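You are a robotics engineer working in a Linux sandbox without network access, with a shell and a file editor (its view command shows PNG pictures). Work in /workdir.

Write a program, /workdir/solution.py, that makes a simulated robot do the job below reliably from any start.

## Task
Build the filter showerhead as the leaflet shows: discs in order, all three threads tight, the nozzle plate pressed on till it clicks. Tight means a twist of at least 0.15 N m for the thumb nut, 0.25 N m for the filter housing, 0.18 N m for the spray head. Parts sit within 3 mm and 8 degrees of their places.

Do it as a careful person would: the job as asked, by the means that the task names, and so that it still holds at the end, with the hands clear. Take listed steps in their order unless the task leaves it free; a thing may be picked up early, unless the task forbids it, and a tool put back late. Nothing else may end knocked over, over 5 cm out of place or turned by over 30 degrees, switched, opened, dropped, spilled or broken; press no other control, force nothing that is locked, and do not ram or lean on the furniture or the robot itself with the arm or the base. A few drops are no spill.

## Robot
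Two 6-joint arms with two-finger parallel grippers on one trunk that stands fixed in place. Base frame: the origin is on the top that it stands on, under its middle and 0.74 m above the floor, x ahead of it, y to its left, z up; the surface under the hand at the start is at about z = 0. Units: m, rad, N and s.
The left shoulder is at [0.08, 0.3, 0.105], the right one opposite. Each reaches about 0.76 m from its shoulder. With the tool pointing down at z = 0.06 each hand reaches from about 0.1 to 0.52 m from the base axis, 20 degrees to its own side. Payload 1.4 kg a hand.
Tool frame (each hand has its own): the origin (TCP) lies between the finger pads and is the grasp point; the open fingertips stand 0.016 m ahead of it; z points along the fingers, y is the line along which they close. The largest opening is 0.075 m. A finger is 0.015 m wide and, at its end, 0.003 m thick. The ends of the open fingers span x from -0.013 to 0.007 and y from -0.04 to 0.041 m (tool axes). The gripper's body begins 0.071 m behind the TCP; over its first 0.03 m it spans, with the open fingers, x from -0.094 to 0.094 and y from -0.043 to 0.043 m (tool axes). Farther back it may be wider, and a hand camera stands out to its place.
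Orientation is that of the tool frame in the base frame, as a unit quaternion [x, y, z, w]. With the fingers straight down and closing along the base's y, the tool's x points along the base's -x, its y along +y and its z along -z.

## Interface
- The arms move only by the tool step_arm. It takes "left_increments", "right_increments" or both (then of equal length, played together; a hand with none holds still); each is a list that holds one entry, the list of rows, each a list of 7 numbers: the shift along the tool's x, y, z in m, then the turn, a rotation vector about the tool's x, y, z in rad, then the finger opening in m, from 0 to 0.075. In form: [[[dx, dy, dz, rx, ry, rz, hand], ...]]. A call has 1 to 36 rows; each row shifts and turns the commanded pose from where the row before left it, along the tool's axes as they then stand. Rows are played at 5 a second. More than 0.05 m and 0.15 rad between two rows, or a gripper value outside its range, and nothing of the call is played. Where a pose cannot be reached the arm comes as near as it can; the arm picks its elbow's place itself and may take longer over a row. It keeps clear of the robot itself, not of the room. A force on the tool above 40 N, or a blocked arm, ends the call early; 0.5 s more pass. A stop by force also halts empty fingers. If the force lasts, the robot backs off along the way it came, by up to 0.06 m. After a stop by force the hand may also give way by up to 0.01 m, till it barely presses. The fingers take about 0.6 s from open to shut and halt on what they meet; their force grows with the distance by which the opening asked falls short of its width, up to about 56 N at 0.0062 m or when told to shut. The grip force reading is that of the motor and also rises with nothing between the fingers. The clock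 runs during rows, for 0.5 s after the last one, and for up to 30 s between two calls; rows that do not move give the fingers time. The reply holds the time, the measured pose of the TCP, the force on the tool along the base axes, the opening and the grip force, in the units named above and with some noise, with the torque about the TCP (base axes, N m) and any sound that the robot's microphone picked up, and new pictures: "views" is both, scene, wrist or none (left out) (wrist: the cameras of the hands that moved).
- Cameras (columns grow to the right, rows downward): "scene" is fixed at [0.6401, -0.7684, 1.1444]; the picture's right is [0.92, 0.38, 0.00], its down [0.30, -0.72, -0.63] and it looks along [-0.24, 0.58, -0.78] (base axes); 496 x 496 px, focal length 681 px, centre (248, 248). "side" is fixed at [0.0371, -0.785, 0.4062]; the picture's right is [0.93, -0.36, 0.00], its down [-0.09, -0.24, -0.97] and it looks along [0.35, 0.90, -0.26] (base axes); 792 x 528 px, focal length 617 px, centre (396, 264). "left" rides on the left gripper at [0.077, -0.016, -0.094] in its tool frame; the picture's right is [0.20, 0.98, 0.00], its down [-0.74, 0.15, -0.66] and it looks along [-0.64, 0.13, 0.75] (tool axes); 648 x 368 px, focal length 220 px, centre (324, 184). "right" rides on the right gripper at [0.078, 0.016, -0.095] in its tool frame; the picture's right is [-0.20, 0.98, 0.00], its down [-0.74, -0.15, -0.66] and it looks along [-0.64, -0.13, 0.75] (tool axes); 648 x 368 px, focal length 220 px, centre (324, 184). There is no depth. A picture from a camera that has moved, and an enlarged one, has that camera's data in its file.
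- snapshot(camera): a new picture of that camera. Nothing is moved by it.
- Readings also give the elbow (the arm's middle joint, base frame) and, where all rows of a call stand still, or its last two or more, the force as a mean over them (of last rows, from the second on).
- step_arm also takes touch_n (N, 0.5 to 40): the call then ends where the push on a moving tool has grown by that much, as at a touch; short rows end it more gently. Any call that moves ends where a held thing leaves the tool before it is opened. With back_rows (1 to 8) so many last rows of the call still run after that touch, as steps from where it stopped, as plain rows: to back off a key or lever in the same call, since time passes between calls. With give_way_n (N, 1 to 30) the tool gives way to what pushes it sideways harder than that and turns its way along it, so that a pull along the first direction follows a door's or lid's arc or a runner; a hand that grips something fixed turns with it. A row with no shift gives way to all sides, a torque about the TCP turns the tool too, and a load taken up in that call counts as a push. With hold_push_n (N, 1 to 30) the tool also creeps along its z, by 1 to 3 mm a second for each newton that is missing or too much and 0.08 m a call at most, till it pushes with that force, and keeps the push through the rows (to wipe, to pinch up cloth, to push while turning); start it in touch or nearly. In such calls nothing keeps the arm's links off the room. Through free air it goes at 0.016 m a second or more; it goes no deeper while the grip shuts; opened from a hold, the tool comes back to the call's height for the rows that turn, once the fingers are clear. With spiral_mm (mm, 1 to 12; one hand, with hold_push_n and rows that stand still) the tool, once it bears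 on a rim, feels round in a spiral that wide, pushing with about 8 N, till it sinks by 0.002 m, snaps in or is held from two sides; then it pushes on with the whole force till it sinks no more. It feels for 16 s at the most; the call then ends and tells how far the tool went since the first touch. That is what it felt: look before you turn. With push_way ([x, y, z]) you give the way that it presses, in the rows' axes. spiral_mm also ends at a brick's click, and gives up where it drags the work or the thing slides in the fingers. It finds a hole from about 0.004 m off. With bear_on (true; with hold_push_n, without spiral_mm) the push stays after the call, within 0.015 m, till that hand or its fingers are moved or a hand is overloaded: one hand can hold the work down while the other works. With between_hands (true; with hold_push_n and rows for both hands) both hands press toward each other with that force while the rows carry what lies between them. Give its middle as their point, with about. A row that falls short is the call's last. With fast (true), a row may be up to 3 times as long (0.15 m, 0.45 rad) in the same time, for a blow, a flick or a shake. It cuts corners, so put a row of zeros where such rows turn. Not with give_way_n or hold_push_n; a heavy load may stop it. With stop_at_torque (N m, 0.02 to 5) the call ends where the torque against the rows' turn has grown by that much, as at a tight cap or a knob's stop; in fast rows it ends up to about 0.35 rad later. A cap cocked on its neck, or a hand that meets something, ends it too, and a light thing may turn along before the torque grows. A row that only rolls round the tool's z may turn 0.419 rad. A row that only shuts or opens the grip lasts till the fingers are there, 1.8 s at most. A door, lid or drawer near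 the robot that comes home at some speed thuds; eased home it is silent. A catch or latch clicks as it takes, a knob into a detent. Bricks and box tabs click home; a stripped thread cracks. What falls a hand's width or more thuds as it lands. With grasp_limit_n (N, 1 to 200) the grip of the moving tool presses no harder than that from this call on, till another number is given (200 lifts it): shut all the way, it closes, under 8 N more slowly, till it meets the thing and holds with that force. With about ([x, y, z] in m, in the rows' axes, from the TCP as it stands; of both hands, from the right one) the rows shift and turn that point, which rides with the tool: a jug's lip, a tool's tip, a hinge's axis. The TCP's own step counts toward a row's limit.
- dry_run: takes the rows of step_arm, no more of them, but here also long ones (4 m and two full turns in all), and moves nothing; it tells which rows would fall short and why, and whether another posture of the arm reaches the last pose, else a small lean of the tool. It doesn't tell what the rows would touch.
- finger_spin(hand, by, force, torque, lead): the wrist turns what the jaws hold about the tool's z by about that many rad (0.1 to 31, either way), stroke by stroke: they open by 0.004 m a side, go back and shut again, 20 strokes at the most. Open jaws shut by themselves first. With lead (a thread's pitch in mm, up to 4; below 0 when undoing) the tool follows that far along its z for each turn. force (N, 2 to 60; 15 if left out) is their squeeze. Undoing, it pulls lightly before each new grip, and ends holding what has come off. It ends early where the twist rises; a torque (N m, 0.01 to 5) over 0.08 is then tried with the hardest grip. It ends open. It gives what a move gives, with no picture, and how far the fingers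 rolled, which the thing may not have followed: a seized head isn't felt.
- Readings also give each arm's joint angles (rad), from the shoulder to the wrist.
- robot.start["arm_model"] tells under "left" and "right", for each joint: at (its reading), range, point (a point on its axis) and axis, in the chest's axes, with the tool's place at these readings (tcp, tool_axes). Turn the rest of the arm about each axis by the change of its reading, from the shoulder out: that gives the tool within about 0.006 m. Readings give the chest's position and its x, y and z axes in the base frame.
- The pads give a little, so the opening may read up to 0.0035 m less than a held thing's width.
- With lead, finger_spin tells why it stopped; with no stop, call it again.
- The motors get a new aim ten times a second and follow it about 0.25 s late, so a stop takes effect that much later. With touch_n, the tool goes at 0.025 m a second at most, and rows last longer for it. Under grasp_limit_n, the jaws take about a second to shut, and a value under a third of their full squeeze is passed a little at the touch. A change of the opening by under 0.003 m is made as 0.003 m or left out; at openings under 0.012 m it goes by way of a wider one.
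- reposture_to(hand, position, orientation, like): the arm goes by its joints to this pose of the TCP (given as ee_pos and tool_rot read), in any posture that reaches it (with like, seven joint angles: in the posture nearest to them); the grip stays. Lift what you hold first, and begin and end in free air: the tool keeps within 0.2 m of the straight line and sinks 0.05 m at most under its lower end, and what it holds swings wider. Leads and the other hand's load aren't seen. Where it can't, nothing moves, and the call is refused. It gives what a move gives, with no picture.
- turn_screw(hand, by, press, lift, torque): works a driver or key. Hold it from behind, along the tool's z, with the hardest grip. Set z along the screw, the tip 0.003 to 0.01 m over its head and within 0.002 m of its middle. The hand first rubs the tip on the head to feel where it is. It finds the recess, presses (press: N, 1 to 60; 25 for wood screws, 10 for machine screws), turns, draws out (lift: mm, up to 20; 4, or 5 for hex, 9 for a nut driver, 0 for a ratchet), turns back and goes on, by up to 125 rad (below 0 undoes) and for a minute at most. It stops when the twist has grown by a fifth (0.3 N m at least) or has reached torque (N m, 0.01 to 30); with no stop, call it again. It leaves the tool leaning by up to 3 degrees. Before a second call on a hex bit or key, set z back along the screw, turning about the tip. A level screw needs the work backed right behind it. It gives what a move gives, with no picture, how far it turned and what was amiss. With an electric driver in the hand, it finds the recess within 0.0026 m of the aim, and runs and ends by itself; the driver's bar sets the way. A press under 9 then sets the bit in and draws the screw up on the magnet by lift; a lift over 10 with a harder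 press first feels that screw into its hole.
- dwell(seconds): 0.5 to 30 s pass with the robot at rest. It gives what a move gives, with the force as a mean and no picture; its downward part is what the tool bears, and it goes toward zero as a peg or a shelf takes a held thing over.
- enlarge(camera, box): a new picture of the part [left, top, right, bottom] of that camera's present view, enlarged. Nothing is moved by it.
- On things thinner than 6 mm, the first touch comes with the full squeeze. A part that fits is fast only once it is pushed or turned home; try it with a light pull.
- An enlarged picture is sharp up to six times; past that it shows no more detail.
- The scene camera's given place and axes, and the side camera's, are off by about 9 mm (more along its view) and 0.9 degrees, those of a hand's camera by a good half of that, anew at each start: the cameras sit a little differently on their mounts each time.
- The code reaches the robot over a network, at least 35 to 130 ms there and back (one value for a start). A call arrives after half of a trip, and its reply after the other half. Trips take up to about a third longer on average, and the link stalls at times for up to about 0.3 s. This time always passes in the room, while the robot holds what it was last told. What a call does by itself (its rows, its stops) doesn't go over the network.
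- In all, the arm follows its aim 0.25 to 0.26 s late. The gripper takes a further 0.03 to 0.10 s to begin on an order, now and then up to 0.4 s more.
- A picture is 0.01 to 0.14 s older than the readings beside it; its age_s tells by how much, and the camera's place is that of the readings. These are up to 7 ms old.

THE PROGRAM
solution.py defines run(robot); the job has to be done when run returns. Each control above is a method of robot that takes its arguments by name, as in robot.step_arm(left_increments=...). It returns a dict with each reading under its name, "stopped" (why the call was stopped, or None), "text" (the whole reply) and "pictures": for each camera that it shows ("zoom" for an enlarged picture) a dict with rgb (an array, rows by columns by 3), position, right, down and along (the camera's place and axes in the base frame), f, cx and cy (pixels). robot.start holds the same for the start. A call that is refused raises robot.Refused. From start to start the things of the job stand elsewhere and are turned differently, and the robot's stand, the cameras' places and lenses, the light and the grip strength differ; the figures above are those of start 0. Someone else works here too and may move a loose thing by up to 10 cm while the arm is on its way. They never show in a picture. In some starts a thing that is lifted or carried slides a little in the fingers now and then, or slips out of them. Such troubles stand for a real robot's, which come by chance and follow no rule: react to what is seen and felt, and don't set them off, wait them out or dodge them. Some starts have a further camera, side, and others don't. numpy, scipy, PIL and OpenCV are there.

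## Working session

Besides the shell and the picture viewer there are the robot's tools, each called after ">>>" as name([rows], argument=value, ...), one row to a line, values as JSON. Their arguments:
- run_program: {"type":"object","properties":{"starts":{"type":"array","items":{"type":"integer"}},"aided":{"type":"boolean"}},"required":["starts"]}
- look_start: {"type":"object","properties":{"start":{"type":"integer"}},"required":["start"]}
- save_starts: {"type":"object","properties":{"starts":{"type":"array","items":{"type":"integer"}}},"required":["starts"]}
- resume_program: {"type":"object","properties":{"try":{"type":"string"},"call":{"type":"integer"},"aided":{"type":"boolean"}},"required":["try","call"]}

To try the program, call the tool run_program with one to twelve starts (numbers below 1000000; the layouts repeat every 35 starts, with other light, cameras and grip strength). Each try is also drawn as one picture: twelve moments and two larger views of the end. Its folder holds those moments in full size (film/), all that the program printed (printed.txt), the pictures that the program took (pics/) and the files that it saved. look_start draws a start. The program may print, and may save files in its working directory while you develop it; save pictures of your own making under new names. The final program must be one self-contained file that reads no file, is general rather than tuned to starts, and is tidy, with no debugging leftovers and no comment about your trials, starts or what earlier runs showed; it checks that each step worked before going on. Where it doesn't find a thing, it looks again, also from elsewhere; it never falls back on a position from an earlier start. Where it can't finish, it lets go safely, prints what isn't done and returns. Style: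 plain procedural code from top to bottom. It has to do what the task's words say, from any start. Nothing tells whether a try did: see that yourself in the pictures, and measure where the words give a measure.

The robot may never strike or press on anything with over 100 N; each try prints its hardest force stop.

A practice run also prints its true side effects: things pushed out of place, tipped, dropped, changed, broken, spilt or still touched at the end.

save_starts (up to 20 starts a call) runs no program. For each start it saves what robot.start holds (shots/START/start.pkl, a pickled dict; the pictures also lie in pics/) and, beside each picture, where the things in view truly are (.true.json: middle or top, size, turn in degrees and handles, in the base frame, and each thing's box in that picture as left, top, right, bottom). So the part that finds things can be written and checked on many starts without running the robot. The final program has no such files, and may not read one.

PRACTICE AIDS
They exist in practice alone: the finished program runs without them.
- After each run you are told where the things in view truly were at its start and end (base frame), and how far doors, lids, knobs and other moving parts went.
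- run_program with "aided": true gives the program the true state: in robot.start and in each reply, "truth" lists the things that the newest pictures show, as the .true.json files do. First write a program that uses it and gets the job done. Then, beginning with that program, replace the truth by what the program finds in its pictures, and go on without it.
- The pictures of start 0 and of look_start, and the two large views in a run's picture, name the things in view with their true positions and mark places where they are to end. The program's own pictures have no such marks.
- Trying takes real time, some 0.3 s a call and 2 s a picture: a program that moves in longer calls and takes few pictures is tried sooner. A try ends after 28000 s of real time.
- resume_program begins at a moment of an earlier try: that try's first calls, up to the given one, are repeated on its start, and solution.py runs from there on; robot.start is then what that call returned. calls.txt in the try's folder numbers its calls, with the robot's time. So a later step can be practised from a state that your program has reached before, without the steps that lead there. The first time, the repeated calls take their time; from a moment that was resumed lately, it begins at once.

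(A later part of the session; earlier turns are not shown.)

```bash
cd /workdir && cat src/h_find.py && cat t_o.py && cat off.py && cat t_s.py
```

```text
# ---------------------------------------------------------------- finding things by their colours

def hoop(radius, z, count=12):
    angle = np.linspace(0, 2 * np.pi, count, endpoint=False) + 100 * radius
    return np.c_[radius * np.cos(angle), radius * np.sin(angle), np.full(count, z)] / 1000


def dots(xs, ys, z):
    return np.array([(x, y, z) for x in xs for y in ys]) / 1000


def fringe(x, y, z):
    return np.vstack([dots((-x, x), (-0.7 * y, 0, 0.7 * y), z), dots((-0.8 * x, -0.3 * x, 0.3 * x, 0.8 * x), (-y, y), z)])


def patch(colour, radius, z, hole=True):
    """The marks of a round patch: its colour inside the rim, not outside or in its hole, and table around it."""
    return [(np.vstack([hoop(0.6 * radius, z, 6), hoop(0.85 * radius, z)]), colour, 0.8 if hole else 0.5),
            (hoop(1.2 * radius + 2, z), colour, -0.8), (hoop(2, z - 2, 3), colour, -0.3 if hole else 0.3),
            (hoop(1.2 * radius + 12, 0, 8), "table", 0.2)]


def rim(radius, z):
    """The marks of a pale round thing where bright light makes the table pale too."""
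    return [(hoop(radius, z, 16), "edge", 0.7), (hoop(1.2 * radius + 8, z), "edge", -0.9), (hoop(0.6 * radius, z, 6), "pale", 0.3)]


# What each kind of thing shows as it lies about: points (mm), their colour and their weight.
MARKS = {
    "pale": patch("pale", 23, 10), "copper": patch("yellow", 23, 13), "carbon": patch("black", 23, 13),
    "clay": patch("orange", 23, 13), "zeolite": patch("green", 23, 13), "nut": patch("blue", 14, 11),
    "plate": patch("pale", 29, 13, False), "head": patch("pale", 25, 62, False),
    "pale rim": rim(23, 8), "plate rim": rim(29, 8), "head rim": rim(27, 57),
    "chrome": [(np.vstack([hoop(8, 30, 6), hoop(18, 27)]), "odd", 0.7), (np.vstack([hoop(8, 30, 6), hoop(18, 27)]), "edge", 0.7),
               (hoop(50, 20), "odd", -0.7), (hoop(50, 20), "edge", -0.7)],
    "limiter": [(hoop(3, 14, 6), "yellow", 0.8), (hoop(13, 12, 6), "yellow", -1), (hoop(16, 5, 6), "table", 0.2)],
    "seal": [(hoop(27.5, 20, 24), "red", 1.3), (hoop(20, 20), "red", -1)],
    "washer": [(hoop(8.7, 20), "thin", 1.2), (hoop(15, 20), "thin", -1), (hoop(19, 20), "black", -1)],
    "board": [(np.vstack([fringe(66, 36, 8), dots((20,), (-20, 20), 8)]), "wood", 0.7), (fringe(75, 45, 8), "wood", -0.7),
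              (hoop(27.5, 20) - [0.024, 0, 0], "red", 0.4)],
    "block": [(fringe(46, 36, 28), "wood", 0.5), (hoop(17, 74), "pale", 0.3),
              (np.vstack([fringe(47, 37, 15), dots((-65, -57, 57, 65), (-6, 6), 2)]), "table", -0.5),
              (np.vstack([dots((-63, 63), (-32, -22, 22, 32), 0), dots((-40, -15, 15, 40), (-52, 52), 10)]), "table", 0.7)],
    "housing": [(dots((-35, -15, 5, 25, 40), (-29, 29), 29), "edge", 0.5),
                (np.vstack([dots((-65, -48, 50), (-20, 20), 50), dots((-65, -48, 50), (0,), 58)]), "edge", 0.4),
                (np.vstack([dots((-61, -53, 49), (-14, 0, 14), 55), dots((58,), (0,), 36)]), "table", -0.7),
                (np.vstack([dots((-50, -20, 10, 40), (-43, 43), 29), dots((-15, 0, 15), (-10, 10), 40)]), "edge", -0.5),
                (np.vstack([dots((-50, -20, 10, 40), (-45, 45), 29), dots((63,), (-24, 24), 29)]), "table", 0.7)],
    "leaflet": [(np.vstack([dots(range(-195, 200, 39), (-95 + z / 2,), z) for z in (20, 100, 200)]), "pale", 0.3),
                (np.vstack([dots(range(-175, 180, 25), (-95 + z / 2,), z) for z in (45, 110, 175)]), "edge", 0.6),
                (dots(range(-195, 200, 39), (-115,), 0), "table", 0.3), (dots((-225, 225), (-95, -80, -65), 0), "table", 0.3)],
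}


def tipped(poses):
    """The axes of poses given as x, y, z, a tilt about x and y, and a turn about z."""
    return rot(poses[..., 3:] * [1, 1, 0]) @ turn(2, poses[..., 5])


def likeness(kind, views, poses):
    """How well a kind of thing at each of these poses explains the views; about 1 at best."""
    if len(poses) > 5000:
        return np.concatenate([likeness(kind, views, some) for some in np.array_split(poses, len(poses) // 5000 + 1)])
    score, axes = 0, np.swapaxes(tipped(poses), 1, 2)
    for points, colour, weight in MARKS[kind]:
        score = score + weight * share(views, colour, poses[:, None, :3] + points @ axes).mean(-1)
    return score


def improve(score, best, spread, count=150):
    """The pose near these that scores best, and its score, by ever closer trials."""
    dice = np.random.RandomState(0)
    for shrink in 0.7 ** np.arange(7):
        poses = np.vstack([best, best[dice.randint(len(best), size=count)] + shrink * dice.randn(count, 6) * spread])
        scores = score(poses)
        best = poses[np.argsort(-scores)[:count // 20]]
    return best[0], scores.max()


def ground(places):
    """The height of what a thing would lie on at these places."""
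    rests = np.array(things["board"]["posts"] + things["stand"]["posts"][:2])
    return ((beside(places, rests) < 0.003) * rests[:, 3]).max(-1)


def candidates(kind, views, middle, reach, posts, drop=None, earlier=()):
    """The likeliest poses for a kind of thing within reach of a point, clear of the posts.

    A fallen thing's marks have dropped, and what showed such marks in earlier views counts against them."""
    size = norm(MARKS[kind][0][0][:, :2]).max()
    step, turns = np.clip(size / 4, 0.003, 0.04), 24 if size > 0.04 else 1
    places = np.stack(np.meshgrid(*[np.arange(-reach, reach, step)] * 2), -1).reshape(-1, 2)
    places = places[norm(places) < reach] + middle[:2]
    places = places[beside(places, posts).min(1) > min(size / 2, 0.015)]
    if not len(places):
        return []
    places = np.c_[places, np.zeros(len(places)) if drop is None else ground(places) - drop]
    poses = np.vstack([np.c_[places, np.tile([0, 0, yaw], (len(places), 1))] for yaw in np.arange(turns) * 2 * np.pi / turns])

    def score(poses):
        scores = likeness(kind, views, poses)
        if earlier and scores.max() > 0.15:
            scores[scores > 0.15] -= 0.7 * np.maximum(likeness(kind, earlier, poses[scores > 0.15]) - 0.15, 0)
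        return scores

    scores, found = score(poses), []
    for _ in range(min(12 if kind in ("housing", "block") else 3, len(poses))):
        best = poses[scores.argmax()]
        scores[(norm(poses[:, :2] - best[:2]) < 0.03) & (np.cos(poses[:, 5] - best[5]) > 0.7)] = -9
        found.append(improve(score, best[None], [step / 2, step / 2, 0, 0, 0, 0.15 * (turns > 1)]))
    return found
from off import *
for d in sys.argv[1:]:
    V=picviews(d,16); s,ref,*r=pickle.load(open(f'runs/{d}/ck_survey.pkl','rb')); T=r[3]['stand']['p']+0.1*UP
    def rep(tag): print(' ',tag,*[f"{h[0]} {norm((errors[h]-USUAL)/SPREAD):.1f} {miss_at(ref,h,T)}" for h in SIDE],end='')
    print(d,[len(blobs(v)) for v in V])
    rep('prior'); calibrate_roughly(V); rep('rough'); errors.update(left=USUAL.copy(),right=USUAL.copy()); identify(V); rep('ident'); print(np.round(things['stand']['p']*1000))
import pickle,sys,numpy as np,glob
exec(''.join(open(f).read() for f in sorted(glob.glob('/workdir/src/[a-z]_*.py'))+['/workdir/src/dev.py']))
from tools import montage
class Rb: pass
def fake(start):
    r=Rb(); r.start=pickle.load(open(f'/workdir/shots/{start}/start.pkl','rb')); begin(r)
def fix(v):
    o=v.get('other',REST); v['other']=o if isinstance(o,tuple) else (o,WIDE); return v
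def views(run,tag="*"): return [fix(dict(pickle.load(open(f,"rb")),name=f.split("/")[-1][:-4])) for f in sorted(glob.glob(f"/workdir/runs/{run}{chr(42) if len(run)==3 else str()}/views/*_{tag}.pkl"))]
def flip(im): return np.ascontiguousarray(im[::-1,::-1])
def draw(v,X,col=(255,0,0),im=None,k=1):
    if im is None: im=cv2.resize(v['rgb'],None,fx=k,fy=k,interpolation=cv2.INTER_CUBIC)
    for u in (project(v,X)+0.5)*k-0.5:
        if abs(u).max()<5000: cv2.circle(im,tuple(np.round(u*16).astype(int)),8,col,-1,cv2.LINE_AA,4)
    return im
def gridpic(v,o,ax,r,z0,z1,s=0.0001,every=0.005):
    ax=np.array(ax,float); u=unit(np.cross(ax,v['p']-o))
    a,z=np.meshgrid(np.arange(-r,r,s),np.arange(z1,z0,-s)); m=project(v,o+a[...,None]*u+z[...,None]*ax).astype(np.float32)
    im=cv2.remap(v['rgb'],m,None,2)
    for k in range(int(np.ceil(z0/every)),int(z1/every)+1):
        i=min(im.shape[0]-1,int(round((z1-k*every)/s))); im[i,::5]=(255,0,0); cv2.putText(im,str(round(k*every*1000)),(0,i),0,0.4,(255,255,0))
    for k in range(-int(r/every),int(r/every)+1): im[::5,min(im.shape[1]-1,int(round((r+k*every)/s)))]=(255,0,0)
    return im
def bundle(V,shapefn,d0,p0,ax0=UP,sp=(0.01,0.01,1e-5),sa=1e-5,sd=0.002,reaches=(12,8,5,3,2,1.5,1.5),group=None,sv=(0.001,0.003)):
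    """dims d (mm), pose, per-view perturbation"""
    d0=np.array(d0,float); n=len(d0); group=group or list(range(len(V))); G=max(group)+1
    sig=np.r_[np.ones(n)*sd*1000,sp,[sa]*3,np.tile([sv[0]]*3+[sv[1]]*3,G)]; x=np.zeros(len(sig))
    def un(x):
        y=x*sig; W=[dict(v,p=v['p']+y[n+6+6*g:n+9+6*g],R=rot(y[n+9+6*g:n+12+6*g])@v['R']) for v,g in zip(V,group)]
        return d0+y[:n],np.array(p0)+y[n:n+3],rot(y[n+3:n+6]),W
    def sh(d): return np.array(shapefn(*d),float)*[0.001,0.001,1]
    for v in V: soft(v)
    for w in reaches:
        d,p,A,W=un(x); S=sh(d); M=[]
        for v in W:
            ax=A@ax0; P,nr=contour(v,S,p,ax); E,wt=edges(v,project(v,p+P),nr,w)
            z=P@ax; rad_=P-z[:,None]*ax; r=norm(rad_); rz=np.c_[r,z]
            a,b=S[:-1,:2],S[1:,:2]; t=np.clip(((rz[:,None]-a)*(b-a)).sum(-1)/(((b-a)**2).sum(-1)+1e-14),0,1); k=norm(a+t[...,None]*(b-a)-rz[:,None]).argmin(1)
            M.append((unit(rad_)@A,k,t[np.arange(len(k)),k],nr,E,wt))
        def f(x):
            d,p,A,W=un(x); S=sh(d); out=[]
            for v,(u,k,t,nr,E,wt) in zip(W,M):
                rz=S[k,:2]+t[:,None]*(S[k+1,:2]-S[k,:2]); X=p+(u*rz[:,:1]+rz[:,1:]*ax0)@A.T
                out.append(((project(v,X)-E)*nr).sum(1)*wt)
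            return np.r_[np.concatenate(out),0.3*np.repeat(x,10)]
        r=least_squares(f,x,loss='cauchy',f_scale=max(0.6,w/4),max_nfev=15); x=r.x
    d,p,A,W=un(x); print('dims',np.round(d,2),'p',np.round(p*1000,1),'ax',np.round(A@ax0,3),'res',np.median(abs(r.fun)).round(2))
    return d,p,A@ax0,W,[flip(draw(v,p+contour(v,sh(d),p,A@ax0)[0])) for v in W]
def top(v,c,z,r=0.07,s=0.0004):
    x,y=np.meshgrid(np.arange(-r,r,s),np.arange(r,-r,-s)); m=project(v,np.stack([x+c[0],y+c[1],0*x+z],-1)).astype(np.float32); im=cv2.remap(v['rgb'],m,None,2)
    k=int(0.01/s+.5); im[::k,::3]=255; im[::3,::k]=255
    return im
STARTS=[0,3,6,8,12,13,16,20,24,29,30,33]
WORLD=pickle.load(open('/workdir/W.pkl','rb'))
def survey_views(s,tag='wide'):
    fake(s); V=views(f'020_start{s}',tag)
    for v in V: v.setdefault('other',REST); placed(v)
    if tag=='wide':
        for h in SIDE: find_cast([v for v in V if v['hand']==h])
    return V

def rough_views(s):
    V=survey_views(s); e,off=pickle.load(open('/workdir/rough.pkl','rb'))[s]; errors.update(e)
    for h in SIDE: find_tips([v for v in V if v['hand']==h])
    for v in V: placed(v)
    return V,[dict(t,centre=np.array(t['centre'])+[*off,0]) for t in WORLD[s%35]]

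def fine_views(s):
    V,T=rough_views(s); e,th=pickle.load(open(f'/workdir/fine{s}.pkl','rb')); errors.update(e)
    for v in V: placed(v)
    G=np.array([t['p'][:2] for t in th[:-1]]); TT=np.array([t['centre'][:2] for t in T]); d=G[:,None]-TT; off=np.median(d[np.arange(len(G)),norm(d).argmin(1)],0)
    return V,[dict(t,centre=t['centre']+[*off,0]) for t in T],th
def ck(path):
    s,*rest=pickle.load(open('/workdir/runs/'+path,'rb')); state.update(s)
    for a,b in zip((errors,aim,opening,load,things,held),rest): a.update(b)
def traces(run,lo=0,hi=99999,tag='*',cols=4,scale=0.6,pick=None):
    ims=[]
    for v in views(run,tag):
        n=int(v['name'][:4])
        if not lo<=n<=hi or (pick and n not in pick): continue
        errors.update(v.get('errors',{})); im=v['rgb'].copy()
        for o,c in zip(v.get('objs',[]),[(255,0,0),(0,255,0),(255,255,0)]): draw(v,o['p']+contour(v,o['shape'],o['p'],o['axis'])[0][::2],c,im)
        im=flip(im); cv2.putText(im,v['name']+' '+v.get('text','')[:40],(4,20),0,0.6,(255,255,0),2); ims.append(im)
    montage(ims,min(cols,len(ims)),'/workdir/m.png',scale); print(len(ims))
import json
def picviews(d,count=28,skip=0):
    """the first hand pictures of a run, as views"""
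    fake(0); things.clear(); V=[]
    files=[f for f in sorted(glob.glob(f'/workdir/runs/{d}/pics/*.json'),key=lambda f:int(os.path.basename(f).split('_')[0])) if not os.path.basename(f).startswith('000')][skip:skip+count+1]
    for f,nx in zip(files[:count],files[1:]+files[-1:]):
        j=json.load(open(f)); h=(nx if 'zoom' in f else f).split('_')[-1][:-5]
        if h not in SIDE: break
        off_,mounted=state['mount'][h]; A=camera_axes(j)@mounted.T; p=np.array(j['position'])-A@off_
        V.append(placed(dict(hand=h,q=inverse(h,p,A),gap=WIDE,other=(REST,WIDE),rgb=cv2.imread(f[:-4]+'png')[...,::-1].copy(),f=j['f'],c=np.array([j['cx'],j['cy']])-0.5)))
    for h in SIDE:
        W=[v for v in V[:16] if v['hand']==h]; find_cast(W); find_tips(W)
    return V
def miss_at(ref,h,p,tilt=0.6):
    """how far the present calibration puts the tool from where the reference does, in mm"""
    q=joints_for(h,p,tool_axes(bearing(h,p),tilt)); return np.round((true_pose(h,q,ref[h])[0]-p)*1000)
# offline: margins of the survey finder on recorded wide views
from off import *
import off,time
off.say=lambda *a: None
def survey_views(run):
    s,er,_,_,_,th,*_=pickle.load(open(f'runs/{run}/ck_survey.pkl','rb')); state.update(s); errors.update(er)
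    V=[]
    for v in pickle.load(open(f'runs/{run}/'+s['viewfile'],'rb'))[:16]:
        h=v['hand']; o,m=camera_at(h,np.zeros(3),np.eye(3)); ax=v['R']@m.T
        q=v['q'] if 'q' in v else joints_for(h,v['p']-ax@o,ax)
        V.append(placed(dict(hand=h,q=q,gap=WIDE,other=(REST,WIDE),rgb=v['rgb'],f=v['f'],c=v['c'])))
    return V,th
if __name__=='__main__':
  fake(0)
  for run in sys.argv[1:]:
    run=run.replace('/','_start'); V,th=survey_views(run); T=WORLD[int(run.split('start')[1])%35]; things.clear(); out=''; t0=time.process_time()
    def err(n,t): return min([norm((np.array(x['centre'])-middle_of(t))[:2]) for x in T if x['name'].startswith(('mesh','calc') if KINDS[n][0]=='pale' else TN.get(n,n))] or [norm((middle_of(th[n])-middle_of(t))[:2])])
    for n in KINDS:
        if n in ('leaflet','board','seal','washer','housing','stand'): things[n]=th[n]; continue
        F=sightings(n,V,TABLE,0.62,obstacles(n,'seal','washer'))
        good=max([f['sure'] for f in F if err(n,f)<0.028],default=0); bad=max([f['sure'] for f in F if err(n,f)>=0.028],default=0)
        if good-bad<0.3 or good<0.7: out+=f' {n[:6]} {good:.2f}/{bad:.2f}'
        note(max(F,key=lambda f:f['sure']+(err(n,f)<0.028)))
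    print(run[1:3]+'/'+run[9:],f'{time.process_time()-t0:.0f}s',out,flush=True)
```

```bash
cd /workdir && cat src/g_calib.py && cat src/f_colour.py && ls runs/083_start1017 && timeout 550 python t_o.py 083_start1017
```

```text
# ---------------------------------------------------------------- learning how the arms really stand

def tip_corners(gap):
    return np.array([[0.007, s * (gap / 2 + 0.0015), 0.016] for s in (1, -1)])


def find_tips(views):
    """The pixels of the two fingertips, which stay in place while the background changes."""
    grey = np.median([view["rgb"].mean(-1, dtype=np.float32) for view in views], 0).astype(np.float32)
    fine = cv2.resize(grey, None, fx=5, fy=5, interpolation=cv2.INTER_CUBIC)
    dark = fine < (np.percentile(grey, 10) + np.percentile(grey, 50)) / 2
    labels = cv2.connectedComponents(dark.astype(np.uint8))[1]
    rows, columns = np.nonzero(labels == np.bincount(labels[dark]).argmax())
    p, axes = true_pose(views[0]["hand"], views[0]["q"])
    guesses = project(views[0], p + tip_corners(views[0]["gap"]) @ axes.T)[:, 0]
    tips = []
    for guess in guesses:
        side = (columns / 5 - guesses.mean()) * (guess - guesses.mean()) > 0
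        top = np.sort(rows[side])[12]
        tips.append([columns[side & (rows < top + 9)].mean() / 5 - 0.4, top / 5 - 0.7])
    state["tips", views[0]["hand"]] = views[0], np.array(tips)


def softened(miss, scale):
    """Misses whose squares grow only slowly beyond a scale."""
    return np.sign(miss) * scale * np.sqrt(np.log1p((miss / scale) ** 2))


def cameras(views):
    return np.array([view["p"] for view in views]), np.array([view["R"] for view in views])


def calibrate(views, misses, more=()):
    """Finds the arms' errors, and more unknowns, that make the misses seen from these views least."""
    hands = np.array([view["hand"] for view in views])
    q = np.array([view["q"] for view in views])

    def total(x):
        p, axes, rest = np.zeros((len(q), 3)), np.zeros((len(q), 3, 3)), [x[:48]]
        for hand, e in zip(SIDE, USUAL + SPREAD * x[:48].reshape(2, 24)):
            p[hands == hand], axes[hands == hand] = camera_at(hand, *true_pose(hand, q[hands == hand], e), e)
            view, tips = state["tips", hand]
            offset, mounted = camera_at(hand, np.zeros(3), np.eye(3), e)
            rest.append(6 * (project(dict(view, p=offset, R=mounted), tip_corners(view["gap"])) - tips).ravel())
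        return np.concatenate([misses(x[48:], p, axes), *rest])

    x = least_squares(total, np.concatenate([(errors[hand] - USUAL) / SPREAD for hand in SIDE] + [more]), max_nfev=6).x
    errors.update(zip(SIDE, USUAL + SPREAD * x[:48].reshape(2, 24)))
    for view in views:
        placed(view)
    return x[48:]


def calibrate_roughly(views):
    """Makes the views agree on where the coloured patches lie, whatever they are."""
    calibrate(views, lambda *_: [])
    spots = [(i, np.r_[(pixel - view["c"]) / view["f"], 1], colour) for i, view in enumerate(views) for pixel, colour in blobs(view)]
    if len(spots) < 10:
        raise Trouble("too little is seen on the table")
    index, ways, colours = (np.array(column) for column in zip(*spots))
    a, b = np.nonzero((index[:, None] < index) & (norm((colours[:, None] - colours) * [0.4, 1, 1]) < 0.25))

    def apart(p, axes):
        way = apply(axes[index], ways)
        ground = p[index] + way * (0.01 - p[index, 2:]) / np.minimum(way[:, 2:], -0.1)
        return (ground[a] - ground[b])[:, :2]

    for reach in (0.1, 0.04, 0.015):
        near = norm(apart(*cameras(views))) < reach
        a, b = a[near], b[near]
        calibrate(views, lambda _, p, axes: softened(apart(p, axes).ravel(), reach / 5) / 0.003)


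# ---------------------------------------------------------------- measuring where things are

def refine(things, views, reaches=(3, 2, 1), arms=False):
    """Shifts and tilts things, each by about its play, till their outlines lie on the edges in the views.

    The reaches, in mm, say how far off an edge may be in each round. With arms, the arms' errors are learnt too."""
    first = np.array([[thing["p"], thing["axis"]] for thing in things])
    play = np.array([thing["play"] for thing in things])
    frames = np.array([frame(axis) for axis in first[:, 1]])
    x = np.zeros(5 * len(things))

    def moves(x):
        x = x.reshape(-1, 5)
        return x[:, :3] * play[:, [0, 0, 1]], rot(apply(frames[:, :, :2], x[:, 3:] * play[:, 2:]))

    for reach in reaches:
        turns, found = moves(x)[1], []
        for k, thing in enumerate(things):
            for i, view in enumerate(views):
                points, normals = contour(view, thing)
                if len(points) > 5:
                    pixels = max(1.5, reach / 1000 * view["f"] / norm(view["p"] - thing["p"]))
                    at = project(view, thing["p"] + points)
                    if pixels > 8:
                        edge, trust = edges(view, at + best_shift(view, at, normals, pixels), normals, 3 + pixels / 8)
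                    else:
                        edge, trust = edges(view, at, normals, pixels)
                    weight = np.sqrt(trust * 10000 / view["f"] / (len(points) + 30))
                    found.append(np.c_[np.tile([k, i, view["f"], max(0.5, pixels / 4)], (len(points), 1)), points @ turns[k], normals, edge - view["c"], weight, trust])
        if not found:
            return np.zeros(len(things))
        found = np.vstack(found)
        (k, i), (f, scale), (weight, trust) = found[:, :2].T.astype(int), found[:, 2:4].T, found[:, 11:].T

        def off_edge(x, p, axes):
            shifts, turns = moves(x)
            local = np.einsum("ni,nij->nj", (first[:, 0] + shifts)[k] + np.einsum("nij,nj->ni", turns[k], found[:, 4:7]) - p[i], axes[i])
            return ((f[:, None] * local[:, :2] / local[:, 2:] - found[:, 9:11]) * found[:, 7:9]).sum(1)

        def misses(x, p, axes):
            return np.r_[weight * softened(off_edge(x, p, axes), scale), x]

        x = calibrate(views, misses, x) if arms else least_squares(misses, x, args=cameras(views), max_nfev=8).x
        for thing, (p, axis), shift, turned in zip(things, first, *moves(x)):
            thing.update(p=p + shift, axis=turned @ axis)
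    on_edge = trust * np.exp(-(off_edge(x, *cameras(views)) / (1.5 * scale)) ** 2)
    return np.bincount(k, on_edge, len(things)) / (np.bincount(k, minlength=len(things)) + 10)


# ---------------------------------------------------------------- colours

# Lightness, redness and yellowness (see tint), and how much each may differ.
COLOURS = {"table": ((4.9, 0.015, 0.01), (0.45, 0.055, 0.05)), "pale": ((5.25, 0.16, 0.1), (0.35, 0.05, 0.045)),
           "black": ((3.75, 0.2, 0.15), (0.5, 0.15, 0.2)), "red": ((4.55, 0.9, 0.4), (0.45, 0.32, 0.15)),
           "orange": ((4.85, 0.58, 0.58), (0.35, 0.13, 0.13)), "yellow": ((4.9, 0.29, 0.85), (0.45, 0.1, 0.27)),
           "green": ((5.05, -0.01, 0.27), (0.45, 0.06, 0.09)), "blue": ((4.6, -0.33, -0.42), (0.5, 0.14, 0.14)),
           "wood": ((5.05, 0.29, 0.34), (0.4, 0.07, 0.09))}


def pixel_grid(view, step):
    rows, columns = view["rgb"].shape[:2]
    return np.stack(np.meshgrid(np.arange(step // 2, columns, step), np.arange(step // 2, rows, step)), -1)


def on_level(view, pixels, z):
    """Where the rays through these pixels meet a level plane."""
    way = rays(view, pixels)
    return view["p"] + way * ((z - view["p"][2]) / np.minimum(way[..., 2:], -1e-3))


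def open_view(view):
    """A mask of the pixels in which the robot itself does not show."""
    if "open" not in view:
        met = behind_robot(view, view["p"] + rays(view, pixel_grid(view, 4)), 0)
        view["open"] = cv2.resize(1 - met.astype(np.float32), view["rgb"].shape[1::-1]) > 0.9
    return view["open"]


def blanked(view, *ignored):
    """The view without the pixels in which known things show; the board and the block are left in, as a part may fall on them."""
    posts, grid = obstacles("board", *ignored), pixel_grid(view, 6)
    posts = posts[(posts[:, 4] == 0) | (norm(posts[:, :2] - things["stand"]["p"][:2]) > 0.01)]
    met = [(beside(on_level(view, grid, z), posts[posts[:, 3] > z - 0.008]) < 0.005).any(-1) for z in np.arange(0, view["p"][2], 0.012)]
    free = cv2.resize(1 - np.any(met, 0).astype(np.float32), view["rgb"].shape[1::-1]) > 0.5
    return {**{key: view[key] for key in ("hand", "rgb", "f", "c", "p", "R")}, "open": open_view(view) & free}


def logs(view):
    r, g, b = np.moveaxis(np.log(cv2.GaussianBlur(view["rgb"].astype(np.float32), (0, 0), 0.7) + 10), -1, 0)
    return np.dstack([(r + g + b) / 3, r - g, g - b])


def find_cast(views):
    """A camera's colour cast, from the bluest part of the table."""
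    some = np.vstack([logs(view)[4::8, 4::8][norm(on_level(view, pixel_grid(view, 8), 0)[..., :2] - [0.3, 0]) < 0.5] for view in views])
    some = some[some[:, 0] > 4.5]
    low, high = np.percentile(some[:, 1] + some[:, 2], [3, 25])
    state["cast", views[0]["hand"]] = np.median(some[abs(some[:, 1] + some[:, 2] - (low + high) / 2) < (high - low) / 2], 0) * [0, 1, 1]


def tint(view):
    """Each pixel's lightness, redness and yellowness as logarithms, the last two counted from the table's."""
    return logs(view) - state["cast", view["hand"]].astype(np.float32)


def painted(view, colour):
    """For each pixel, how much it is of a colour and whether it can be seen at all, from 0 to 200.

    Ruby is the seal's colour; soot is the washer's, which is much darker than the yellow limiter in the same light."""
    if colour not in view:
        t = tint(view)
        odds = {name: np.exp(-0.5 * (((t - np.float32(mean)) / np.float32(spread)) ** 2).sum(-1)) for name, (mean, spread) in COLOURS.items()}
        total = 0.1 + sum(odds.values())
        likes = {name: 1.1 * odd / total for name, odd in odds.items()}
        slope = np.sqrt(sum(cv2.Sobel(t[..., 0], -1, k, 1 - k) ** 2 for k in (0, 1)))
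        likes["edge"] = cv2.GaussianBlur(np.clip(slope / 0.3 - 0.15, 0, 1), (0, 0), 1)
        likes["thin"] = np.clip(cv2.morphologyEx(t[..., 0], cv2.MORPH_BLACKHAT, np.ones((9, 9))) / 0.5 - 0.4, 0, 1) * (t[..., 1] < 0.45)
        likes["odd"] = np.clip(1 - likes["table"] - likes["wood"], 0, 1)
        likes["ruby"] = np.clip((t[..., 1] - t[..., 2] - 0.22) / 0.2, 0, 1)
        limiter = (likes["yellow"] > 0.4) & (norm(pixel_grid(view, 1) - np.array(t.shape[1::-1]) / 2) < len(t) / 4)
        likes["soot"] = np.clip((max(np.median(np.r_[t[limiter, 0], [0] * 50]), 4.6) - 0.45 - t[..., 0]) / 0.35, 0, 1)
        seen = 200 * np.pad(open_view(view)[1:-1, 1:-1], 1).astype(np.float32)
        view.update({name: np.dstack([like * seen + 0.5, seen]).astype(np.uint8) for name, like in likes.items()})
    return view[colour]


def filtered(view, colour):
    """The view with all but one colour blanked for the search for edges."""
    like = painted(view, colour)[..., :1] / np.float32(200)
    return {**{key: value for key, value in view.items() if key != "grain"}, "soft": like * soft(view) + 0.7 * (1 - like)}


def share(views, colour, points):
    """How much of a colour the views show at each of these points."""
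    total = sum(sample(painted(view, colour), project(view, points)).astype(np.float32) for view in views)
    return total[..., 0] / (total[..., 1] + 20)


def blobs(view):
    """The middles and colours of the round patches that the table surrounds."""
    t = tint(view)
    things = cv2.morphologyEx(((norm(t[..., 1:]) > 0.16) | (t[..., 0] < 4.2) | ~open_view(view)).astype(np.uint8),
                              cv2.MORPH_OPEN, np.ones((3, 3), np.uint8))
    found = []
    for border in cv2.findContours(things, cv2.RETR_LIST, cv2.CHAIN_APPROX_NONE)[0]:
        pixels = border[:, 0]
        if len(pixels) < 20 or not inside(view, pixels, 1).all() or not open_view(view)[pixels[:, 1], pixels[:, 0]].all():
            continue
        (_, radius), middle = cv2.minEnclosingCircle(on_level(view, pixels, 0.007)[:, :2].astype(np.float32)), pixels.mean(0)
        area, hull = cv2.contourArea(border), cv2.contourArea(cv2.convexHull(border))
        ring = (middle + 0.7 * (pixels - middle)).astype(int)
        if 0.005 < radius < 0.05 and area > 0.9 * hull and things[ring[:, 1], ring[:, 0]].mean() > 0.8:
            found.append((middle, np.median(t[ring[:, 1], ring[:, 0]], 0)))
    return found
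calls.txt
ck_seal.pkl
ck_stopped.pkl
ck_survey.pkl
film
film.png
log.txt
pics
printed.txt
solution.py
views
views_66.pkl
083_start1017 [7, 6, 7, 7, 2, 2, 4, 5, 4, 2, 8, 4, 1, 0, 5, 5]
  prior l 0.0 [ 1. -5. -5.] r 0.0 [ 1. -4. -2.]  rough l 2.7 [  2.  -8. -13.] r 2.2 [ -3.   5. -10.]  ident l 2.7 [ -0.  -8. -10.] r 2.3 [ -2.   4. -10.][412. -51.  -0.]
```

```bash
cd /workdir && cat src/j_take.py
```

```text
# ---------------------------------------------------------------- taking a part

def fitting(entry, lands, seat, tips, beyond, grip, tilts):
    return {"entry": entry / 1000, "lands": lands / 1000, "seat": seat / 1000, "tips": tips / 1000, "beyond": beyond / 1000,
            "grip": grip, "tilts": np.radians(tilts)}


# The parts in the leaflet's order. Heights (mm) of a part's foot where it meets the tower, where it is let go and where it ends up;
# how far the fingertips stand over its foot and beyond its middle; the grip in N; the tilts of the hand that suit it.
PARTS = {
    "seal": fitting(74, 79, 60, 1.3, 0, 12, (48, 45, 42)),
    "first mesh": fitting(168, 74, 74, 1.2, 0.5, 15, (42,)),
    "copper disc": fitting(168, 82, 82, 1.5, 1, 15, (38, 42)),
    "calcium disc": fitting(168, 95, 95, 1.5, 1, 15, (34, 38, 30, 42)),
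    "carbon disc": fitting(168, 108, 108, 1.5, 1, 15, (34, 38, 30, 42)),
    "clay disc": fitting(168, 121, 121, 1.5, 1, 15, (34, 38, 30, 42)),
    "zeolite disc": fitting(168, 134, 134, 1.5, 1, 15, (34, 38, 30, 42)),
    "second mesh": fitting(168, 147, 147, 1.2, 0.5, 15, (34, 38, 30, 42)),
    "thumb nut": fitting(168, 164, 155, 3.5, 1.5, 30, (38, 42, 34, 30)),
    "housing": fitting(155, 70.7, 65.2, 70, 10, 200, (60, 66, 72, 78, 84, 90)),
    "flow limiter": fitting(196, 187, 185, 11.5, 1, 10, (42, 46, 38, 34, 30)),
    "washer": fitting(205, 208, 196.2, 1, 0, 3, (42, 46, 50, 38, 34, 30)),
    "spray head": fitting(201, 188, 183, 39, 4, 200, (50, 55, 45, 60, 40)),
    "nozzle plate": fitting(245, 238.2, 236.7, 1.5, 1, 15, (42, 38, 34)),
}
# For each thread: the twist (N m) that is asked for, that at which running it down ends, the opening between strokes and the grip (N).
THREADS = {"thumb nut": (0.15, 0.22, 0.039, 200), "housing": (0.25, 0.28, WIDE, 30), "spray head": (0.18, 0.22, WIDE, 30)}
# For each rubber ring: its colour, the opening of the fingers that push it home, and their force (N).
RINGS = {"seal": ("ruby", 0.0515, 9), "washer": ("soot", 0.0152, 3)}
# How far the axis of a long part is from upright when it lies on its side.
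LYING = {"housing": np.pi / 2, "flow limiter": np.pi / 2, "spray head": 1.27}
# The part that a part may be mistaken for from afar, as the two differ mainly in height.
TWINS = {"first mesh": "calcium disc", "calcium disc": "second mesh"}
PITCH = 0.0016
CORNER = np.array([0.007, 0, 0.016])
HEADINGS = np.radians(np.arange(-180, 180, 6))


def size_of(name):
    """The radius and height of a part."""
    return KINDS[name][1][:, :2].max(0)


def span_of(name):
    """The width of what the fingers close on, and how far its middle lies beside the part's: the seal is taken by its wall."""
    inner, outer = KINDS[name][1][0, 0], size_of(name)[0]
    return (outer - inner, (outer + inner) / 2) if name == "seal" else (2 * outer, 0)


def gap_for(name):
    return min(WIDE, span_of(name)[0] + (0.01 if name == "seal" else 0.016))


def tower_at(height):
    return np.array([*things["stand"]["p"][:2], height])


def hold_pose(name, p, axis, heading, tilt):
    """The tool pose that holds a part whose foot is at p; a tilt of over half a turn comes at it from its foot.

    The seal overhangs its rails, so there the fingers reach under it; they grip higher where the camera would meet the table."""
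    tips = -0.001 if name == "seal" and 0.012 < p[2] < 0.025 and axis[2] > 0.93 else PARTS[name]["tips"]
    if tilt > np.pi:
        p, axis, tilt, tips = p + size_of(name)[1] * axis, -axis, tilt - np.pi, 0.006
    if axis[2] > 0.99:
        tips = max(tips, min(0.022 + 0.078 * np.sin(tilt) - 0.121 * np.cos(tilt) - p[2], 0.6 * size_of(name)[1]))
    axes, way = frame(axis) @ tool_axes(heading, tilt), 1 if tilt > -0.5 else -1
    beyond = way * (PARTS[name]["beyond"] + 0.008 * (way * tilt - np.clip(way * tilt, 0.5, 1.05)))
    return p + apply(frame(axis) @ turn(2, heading), [beyond, span_of(name)[1], tips - 0.012 * min(np.sin(tilt), 0)]) - axes @ CORNER, axes


def ways_up(hand, p):
    """Points on a long and on a short way up from the table; far out, they slant toward the arm."""
    out = (p - foot(hand))[..., None, :] * [1, 1, 0]
    slant = np.clip((norm(out)[..., None] - 0.52) / 0.1, 0, 1) * unit(out)
    way = np.c_[[0, 0.02, 0.045, 0.075]] * UP - np.c_[[0, 0, 0.012, 0.03]] * slant
    return p[..., None, None, :] + np.stack([way, 0.55 * way], -3)


def way_costs(hand, name, p, axes):
    return awkwardness(hand, ways_up(hand, p), axes[..., None, None, :, :], obstacles(name), gap_for(name)) + [0, 0.5]


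def way_up(hand, name, p, axes):
    return ways_up(hand, p)[way_costs(hand, name, p, axes).argmin()]


def clear_height(name):
    """The height of a part's foot at which it is well above the tower."""
    return max(PARTS[name]["entry"], 0.168) + 0.02


def around_tower(name):
    """The obstacles for a hand that works on the tower."""
    posts = obstacles(name)
    return posts[(norm(posts[:, :2] - tower_at(0)[:2]) > 0.01) | (posts[:, 4] > 0)]


def heading_costs(hand, name, p, axes, gap):
    """How awkward each heading is for going down the tower; the tool poses are those for height 0."""
    heights = np.linspace(PARTS[name]["seat"], clear_height(name), 4)
    cost = awkwardness(hand, p[:, None] + heights[:, None] * UP, axes[:, None], around_tower(name), gap)
    return cost + 0.2 * abs((HEADINGS - bearing(hand, tower_at(0)) + np.pi) % (2 * np.pi) - np.pi)


def best_at_tower(hand, name, tilt):
    """How awkward it is to put a part on the tower with this hand and tilt, and the best heading for it."""
    cost = heading_costs(hand, name, *hold_pose(name, tower_at(0), UP, HEADINGS, tilt), gap_for(name))
    return cost.min(), HEADINGS[cost.argmin()]


def best_on_table(hand, thing, tilt):
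    """How awkward it is to take a thing where it lies with this hand and tilt, and the best heading for it.

    The washer is squeezed across the flats of its square post, so that the fingertips do not catch the corners."""
    name = thing["name"]
    p, axes = hold_pose(name, thing["p"], thing["axis"], HEADINGS, tilt)
    level = abs(axes[:, 2, 1]) < 0.4
    p, axes, headings = p[level], axes[level], HEADINGS[level]
    cost = way_costs(hand, name, p, axes).min(-1) + 4 * abs(axes[:, 2, 1]) + 0.2 * (tilt < 0)
    cost += 0.4 * out_of_sight(name, middle_of(thing), camera_at(hand, p + 0.02 * UP, axes)[0])
    cost += 0.05 * (1 + unit(axes[:, :2, 0]) @ unit(thing["p"] - foot(hand))[:2])
    cost += 0.15 * (norm((p - axes @ LINKS[5] - foot(hand))[:, :2]) < 0.17)
    cost += sum(0.3 * np.maximum(np.cos(headings - heading), 0) ** 4 for part, heading in tried if part == name)
    if name == "washer" and thing["p"][2] > 0.014 and thing["axis"][2] > 0.93:
        cost += 1.5 * np.sin(2 * (headings - things["board"]["yaw"])) ** 2
    return cost.min(), headings[cost.argmin()]


def choose_grasp(thing, uses):
    """The cost, hand, tilt and heading of the best way to take a thing, among uses given as cost, hand and tilt."""
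    best = np.inf, None, None, None
    for use, hand, tilt in sorted(uses):
        if use < best[0]:
            cost, heading = best_on_table(hand, thing, tilt)
            best = (use + cost, hand, tilt, heading) if use + cost < best[0] else best
    return best


def uses_at_tower(name):
    """The cost, hand and tilt of each way to hold a part at the tower; one that has toppled is taken more from its side."""
    tilts = np.r_[PARTS[name]["tilts"], np.radians([66, 74, 82, 90] if things[name]["axis"][2] < 0.7 and name != "housing" else [])]
    return [(best_at_tower(hand, name, tilt)[0] + 0.03 * rank, hand, tilt) for hand in SIDE for rank, tilt in enumerate(tilts)]


def resting(name, place, lean, yaw):
    """A part with its middle over a place, leaning toward a yaw."""
    thing, axis = thing_at(name, np.zeros(6)), turn(2, yaw) @ turn(1, lean) @ UP
    height = ground(place) - (thing["shape"][:, :2] @ [-np.sin(lean), np.cos(lean)]).min()
    thing.update(p=np.r_[place[:2] - axis[:2] * size_of(name)[1] / 2, height], axis=axis)
    return dict(thing, play=(0.005, 0.002, thing["play"][2] or 0.15 * (lean > 0)))


def free_places(name, lean):
    """A part as it would lie at various free places of the table."""
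    places = np.stack(np.meshgrid(np.arange(0.2, 0.56, 0.02), np.arange(-0.36, 0.37, 0.02)), -1).reshape(-1, 2)
    room, laid = beside(places, obstacles(name)).min(1) - max(size_of(name) * [1, 0.5]), []
    around = np.c_[places, np.zeros(len(places))][:, None] + hoop(35, 0)
    room[share(state["views"], "odd", around).mean(-1) > 0.45] = 0
    while room.max() > 0.015 and len(laid) < 200:
        place = places[room.argmax()]
        room[norm(places - place) < (0.09 if lean else 0.07)] = 0
        laid += [resting(name, place, lean, yaw) for yaw in np.radians(np.arange(0, 360, 30) if lean else [0])]
    return laid


def choose_shift(thing, uses):
    """The cost, hand, tilt and heading of the best way to move a thing to an easier place, and the thing as it will lie there.

    One that stands on its top is tipped just far enough to settle on its side."""
    lean, tilts = 0, np.r_[-20:41:10, 44, 47, 50, 52]
    if thing["name"] in LYING and thing["axis"][2] < 0.7:
        lean, tilts = (1.78, [224, 227, 230]) if thing["axis"][2] < -0.7 else (LYING[thing["name"]], np.r_[60:131:10, -110:-39:10])
    picks = sorted((*best_on_table(hand, thing, tilt), hand, tilt) for hand in SIDE for tilt in np.radians(tilts))[:4]
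    best = np.inf, None, None, None, None
    for laid in free_places(thing["name"], lean):
        cost, hand, tilt, _ = choose_grasp(laid, [(cost, hand, tilt) for cost, _, hand, tilt in picks])
        if cost < best[0]:
            cost += min(choose_grasp(laid, [use for use in uses if use[0] + cost < best[0]])[0], 5)
        if cost < best[0]:
            best = cost, hand, tilt, best_on_table(hand, thing, tilt)[1], laid
    return best


def best_fit(guesses, views, reach, clear=0.55):
    """The guess that fits the views best once it is refined, and how sure that is; a clear fit ends the search."""
    sure = []
    while len(sure) < len(guesses) and max(sure, default=0) < clear:
        guess = guesses[len(sure)]
        fits = [refine([guess], views, (reach, min(reach, 3), 1.5, 0.7))[0]]
        fits += [refine([dict(guess)], [view], (min(reach, 3), 1.5, 0.7))[0] for view in views if len(views) > 1]
        sure.append(max(np.mean(sorted(fits)[-2:]), max(fits) - 0.2) - 0.02 * bool(sure))
    return guesses[np.argmax(sure)], max(sure)


def seen_closely(hand, thing, reach, least):
    """The thing, or its twin, as a close look from this hand shows it; None if it is not within reach (mm) of its place."""
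    size, twin = size_of(thing["name"]), TWINS.get(thing["name"])
    view = close_up(hand, middle_of(thing), max(size * [1, 0.5]) + reach / 1000)
    guesses = [dict(thing, play=(reach / 2000, 0.003, thing["play"][2]))]
    guesses += [dict(guesses[0], p=thing["p"] + farther * unit(thing["p"] - view["p"]), axis=UP if thing["axis"][2] > 0.97 else thing["axis"])
                for farther in (-reach / 2000, 0, reach / 2000)]
    seen, sure = best_fit(guesses, [view], reach)
    if twin:
        other = dict(seen, name=twin, shape=KINDS[twin][1], p=seen["p"] + (size - size_of(twin))[1] * seen["axis"])
        other, fits = best_fit([other], [view], 3)
        seen, sure = (other, fits) if fits > sure + 0.1 else (seen, sure)
    trace("look", view, [seen], f"{seen['name']} {sure:.2f} {np.round((seen['p'] - thing['p']) * 1000, 1)} {np.round(seen['axis'], 2)}", [thing])  # dev
    return seen if sure > least else None


def holding(hand, name):
    span = span_of(name)[0]
    return (span / 5 if name in RINGS else span - 0.007) < width(hand) < span + 0.003


def grip(hand, name, force):
    """Closes the fingers on a part and tells whether they hold it."""
    fingers(hand, 0, force)
    send(hand, still(hand, 3))
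    return holding(hand, name)


def keep_in_hand(hand, thing):
    """Notes how a thing sits in a hand."""
    p, axes = pose(hand)
    held.clear()
    held.update(thing, hand=hand, p=(thing["p"] - p) @ axes, axis=thing["axis"] @ axes)
    radius, height = size_of(thing["name"])
    load[hand] = [(*(held["p"] + along * held["axis"]), radius) for along in np.linspace(min(radius, height / 2), max(height - radius, height / 2), 3)]


def in_hand(hand):
    p, axes = pose(hand)
    thing = dict(held, p=p + axes @ held["p"], axis=axes @ held["axis"])
    return dict(thing, dent=axes[:, 1] * max(0.96 - width(hand) / span_of("washer")[0], 0)) if held["name"] == "washer" else thing


def let_go(hand):
    load[hand] = ()
    fingers(hand, gap_for(held["name"]), step=0.0031)


def lift(hand, way, axes):
    """Takes the hand up from the table along a way."""
    corners = [pose(hand)] + [(point, axes) for point in way[1:2] if point[2] > pose(hand)[0][2]] + [(way[-1], axes)]
    follow(hand, np.vstack([joints_for(hand, *line(a, b, 0.012)) for a, b in zip(corners, corners[1:])]))


def take(name, hand, tilt, heading, least):
    """Picks a part up if its outline fits at least so well at its place and the hand has room; looks for it if it is not there."""
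    fingers(hand, gap_for(name))
    p, axes = hold_pose(name, things[name]["p"], things[name]["axis"], heading, tilt)
    way = way_up(hand, name, p, axes) - p
    travel(hand, joints_for(hand, p + way[-1], axes))
    for reach in (12, 5):
        thing = seen_closely(hand, things[name], reach, least)
        if not thing:
            lift(hand, p + way, axes)
            return find_again(name, middle_of(things[name]))
        if thing["name"] != name:
            note(dict(things[thing["name"]], name=name, shape=KINDS[name][1]))
        note(thing)
        if thing["name"] != name or np.isinf(way_costs(hand, name, *hold_pose(name, thing["p"], thing["axis"], heading, tilt)).min()):
            return lift(hand, p + way, axes)
        p, axes = hold_pose(name, thing["p"], thing["axis"], heading, tilt)
        if reach > 5:
            near = p + (size_of(name)[1] * abs(thing["axis"][2]) / 4 + 0.018) * UP
            glide(hand, near + 0.002 * UP, axes, 0.01)
            settle(hand, near, axes, 0.001, 4)
    sink(hand, p, axes, 0.009)
    say("  at", np.round((pose(hand)[0] - p) * 1000, 1))  # dev
    gripped = grip(hand, name, PARTS[name]["grip"])
    say("  grip", status(hand))  # dev
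    at, turned = pose(hand)
    keep_in_hand(hand, dict(thing, p=thing["p"] - ((middle_of(thing) - at) @ turned[:, 1] + span_of(name)[1]) * turned[:, 1]))
    if not gripped:
        let_go(hand)
    lift(hand, p + way, axes)
    if not (gripped and holding(hand, name)):
        let_go(hand)
        find_again(name, middle_of(thing))


def carry_pose(hand, goal, axes=None, axis=UP):
    """The tool pose, with about these axes, at which the held part has its foot at the goal and this axis."""
    axes = pose(hand)[1] if axes is None else axes
    lean = np.cross(axes @ held["axis"], axis)
    axes = rot(unit(lean) * np.arcsin(norm(lean))) @ axes
    return goal - axes @ held["p"], axes


def lay_down(hand, laid, tilt):
    """Puts the held part on the table, to lie as given."""
    axes = hold_pose(laid["name"], laid["p"], laid["axis"], best_on_table(hand, laid, tilt)[1], tilt)[1]
    p, axes = carry_pose(hand, laid["p"], axes, laid["axis"])
    way = way_up(hand, laid["name"], p, axes) - p
    travel(hand, joints_for(hand, p + way[-1], axes))
    glide(hand, p + 0.015 * UP, axes)
    sink(hand, p - 0.002 * UP, axes, 0.009)
    let_go(hand)
    note(laid)
    lift(hand, p + way, axes)


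def put_aside(hand):
    """Lays the held part on the handiest free place of the table."""
    tilt = np.arctan2(-held["axis"][0], -held["axis"][2])
    places = free_places(held["name"], LYING.get(held["name"], 0) * (abs(tilt) > 1.1 or held["name"] == "housing"))
    ways = [(best_on_table(hand, laid, tilt - less)[0] + 5 * less, less, laid) for laid in places for less in np.arange(0, 0.9, 0.15)]
    cost, less, laid = min(ways, key=lambda way: way[0], default=(np.inf, 0, None))
    if np.isinf(cost):
        raise Trouble(f"there is no place to lay the {held['name']} down")
    held["axis"] = turn(1, -less) @ held["axis"]
    lay_down(hand, laid, tilt - less)


def suspects(name, views, middle, reach, earlier, cleared):
    """The few places, other than the cleared ones, where the views are likeliest to show a part that has fallen or been moved."""
    (radius, height), plain, found = size_of(name), [blanked(view, name) for view in views], []
    posts = np.vstack([obstacles(name, *["board", "stand", *RINGS] * int(height < 0.03)), [post(foot(hand) * [0.3, 1, 1], 0.12, 1) for hand in SIDE]])
    for kind in [kind for kind in MARKS if kind.startswith(KINDS[name][0])] + ["chrome"] * (name == "spray head"):
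        marks = MARKS[kind][0][0][0, 2]
        for drop in {marks - min(level, height, marks) for level in (marks, radius + 0.001)}:
            for pose, like in candidates(kind, plain, middle, reach, posts, drop, earlier):
                found.append((like + (refine([thing_at(name, pose)], views, (5, 3, 2, 1))[0] - 0.3 if name == "housing" else 0), *pose[:2]))
    places = []
    for like, *place in sorted(found, reverse=True):
        if like > 0.25 and all(norm(other - place) > 0.025 for other in places + cleared):
            places.append(np.array(place))
            if len(places) < 4: say("  sighted", round(like, 2), np.round(places[-1] * 1000))  # dev
    return places[:3]


def lying_at(name, place, views):
    """A part as close views show it lying near a place, upright or toppled, and how sure that is."""
    leans = {"housing": [90], "flow limiter": [0, 90], "spray head": [0, 73, 180, 150, 110]}.get(name, [0, 15, 32, 55, 88])
    ways = [resting(name, place, lean, yaw) for lean in np.radians(leans) for yaw in steps(0, 2 * np.pi, 0.27 / (np.sin(lean) + 0.01))]
    reach = min(0.008 + size_of(name).max() / 2, 0.028)
    plain = [filtered(view, RINGS[name][0]) for view in views] if name in RINGS else views
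    ways = [slid(way, plain, reach) for way in ways]
    ways = ways[:1] + sorted(ways[1:], key=lambda way: -way["sure"])[:6]
    thing, sure = best_fit([slid(way, plain, reach / 3) for way in ways], views, 100 * reach, 0.7)
    lowest = thing["p"][2] + (thing["shape"][:, :2] @ [-norm(thing["axis"][:2]), thing["axis"][2]]).min()
    return dict(thing, p=thing["p"] - min(lowest, 0) * UP), sure


def plausible(thing, views):
    """Whether a part that seems to lie there is no other known part, and shows its colour if it has one."""
    name, middle = thing["name"], middle_of(thing)
    body = middle + hoop(500 * (thing["shape"][0, 0] + size_of(name)[0]), 0, 24) @ frame(thing["axis"]).T
    colour = {"washer": "black", "housing": None, "spray head": None}.get(name, MARKS[KINDS[name][0]][0][1])
    return all(norm(middle_of(things[other]) - middle) > 0.012 for other in PARTS if other not in (name, *RINGS)) and (
        not colour or share(views, colour, body[None]).mean() > 0.15)


def looks_at(name, place, distance, radius):
    """Pictures from two sides, as far as the arms get there, of a place where a part may be."""
    views = []
    for hand in sorted(SIDE, key=lambda hand: norm(place - foot(hand))):
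        for swing in (-0.7, 0.7):
            if len(views) < 2 and look_at(hand, place, 0.2, distance, swing, -0.25, [post(place, 0.04, 0.065)], name):
                views.append(close_up(hand, place, radius))
        travel(hand, REST)
    return views


def find_again(name, place):
    """Looks for a part near a place, then all over the table, makes sure of it from close by and notes how it lies."""
    cleared = []
    for swing, earlier in ((None, state["views"]), (0, state["views"]), (-0.15, state["views"]), (0.1, [])):
        if swing is None:
            views = looks_at(name, place * [1, 1, 0], 0.3, 1)
            places = suspects(name, views, place, 0.22, earlier, []) if views else []
            places += [place[:2]] * all(norm(other - place[:2]) > 0.015 for other in places + [tower_at(0)[:2]])
        else:
            places = suspects(name, sweep("left", swing) + sweep("right", swing), TABLE, 0.62, earlier, cleared)
            cleared += places
        for there in places:
            close = looks_at(name, middle_of(resting(name, there, LYING.get(name, 0), 0)), 0.16, max(size_of(name) * [1, 0.5]) + 0.025)
            thing, sure = lying_at(name, there, close) if close else (None, 0)
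            for k, view in enumerate(close): trace("again", view, [thing], f"{name} {sure:.2f}", n=k)  # dev
            if close: say("  found", round(sure, 2), np.round(middle_of(thing) * 1000), thing["axis"].round(2))  # dev
            if sure > (0.27 if name == "housing" else 0.4) and plausible(thing, close):
                return note(thing)
    raise Missing(f"the {name} is nowhere to be seen")


def fetch(name):
    """Takes a part in a way that suits the tower, by way of an easier place if need be; gives the hand and its tilt."""
    bearable = 0.6
    for count in range(7):
        uses = uses_at_tower(name)
        cost, hand, tilt, heading = choose_grasp(things[name], uses)
        shift, laid = choose_shift(things[name], uses) if cost > bearable else (np.inf,), None
        say(name, hand, round(cost, 2), "shift", shift[:2])  # dev
        if shift[0] + 0.2 < cost:
            cost, hand, tilt, heading, laid = shift
        if np.isinf(cost):
            raise Trouble(f"neither hand can take the {name}")
        travel(OTHER[hand], REST)
        say("  take", np.degrees([tilt, heading]).round(), np.round(things[name]["p"] * 1000), np.round(things[name]["axis"], 2))  # dev
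        take(name, hand, tilt, heading, (0.38 if name == "housing" else 0.44) - min(0.06 * count, 0.14))
        if not len(load[hand]):
            tried.append((name, heading))
        elif laid is None:
            return hand, tilt
        else:
            lay_down(hand, laid, tilt)
            travel(hand, REST)
            bearable = 3
    raise Trouble(f"the {name} could not be picked up")
```

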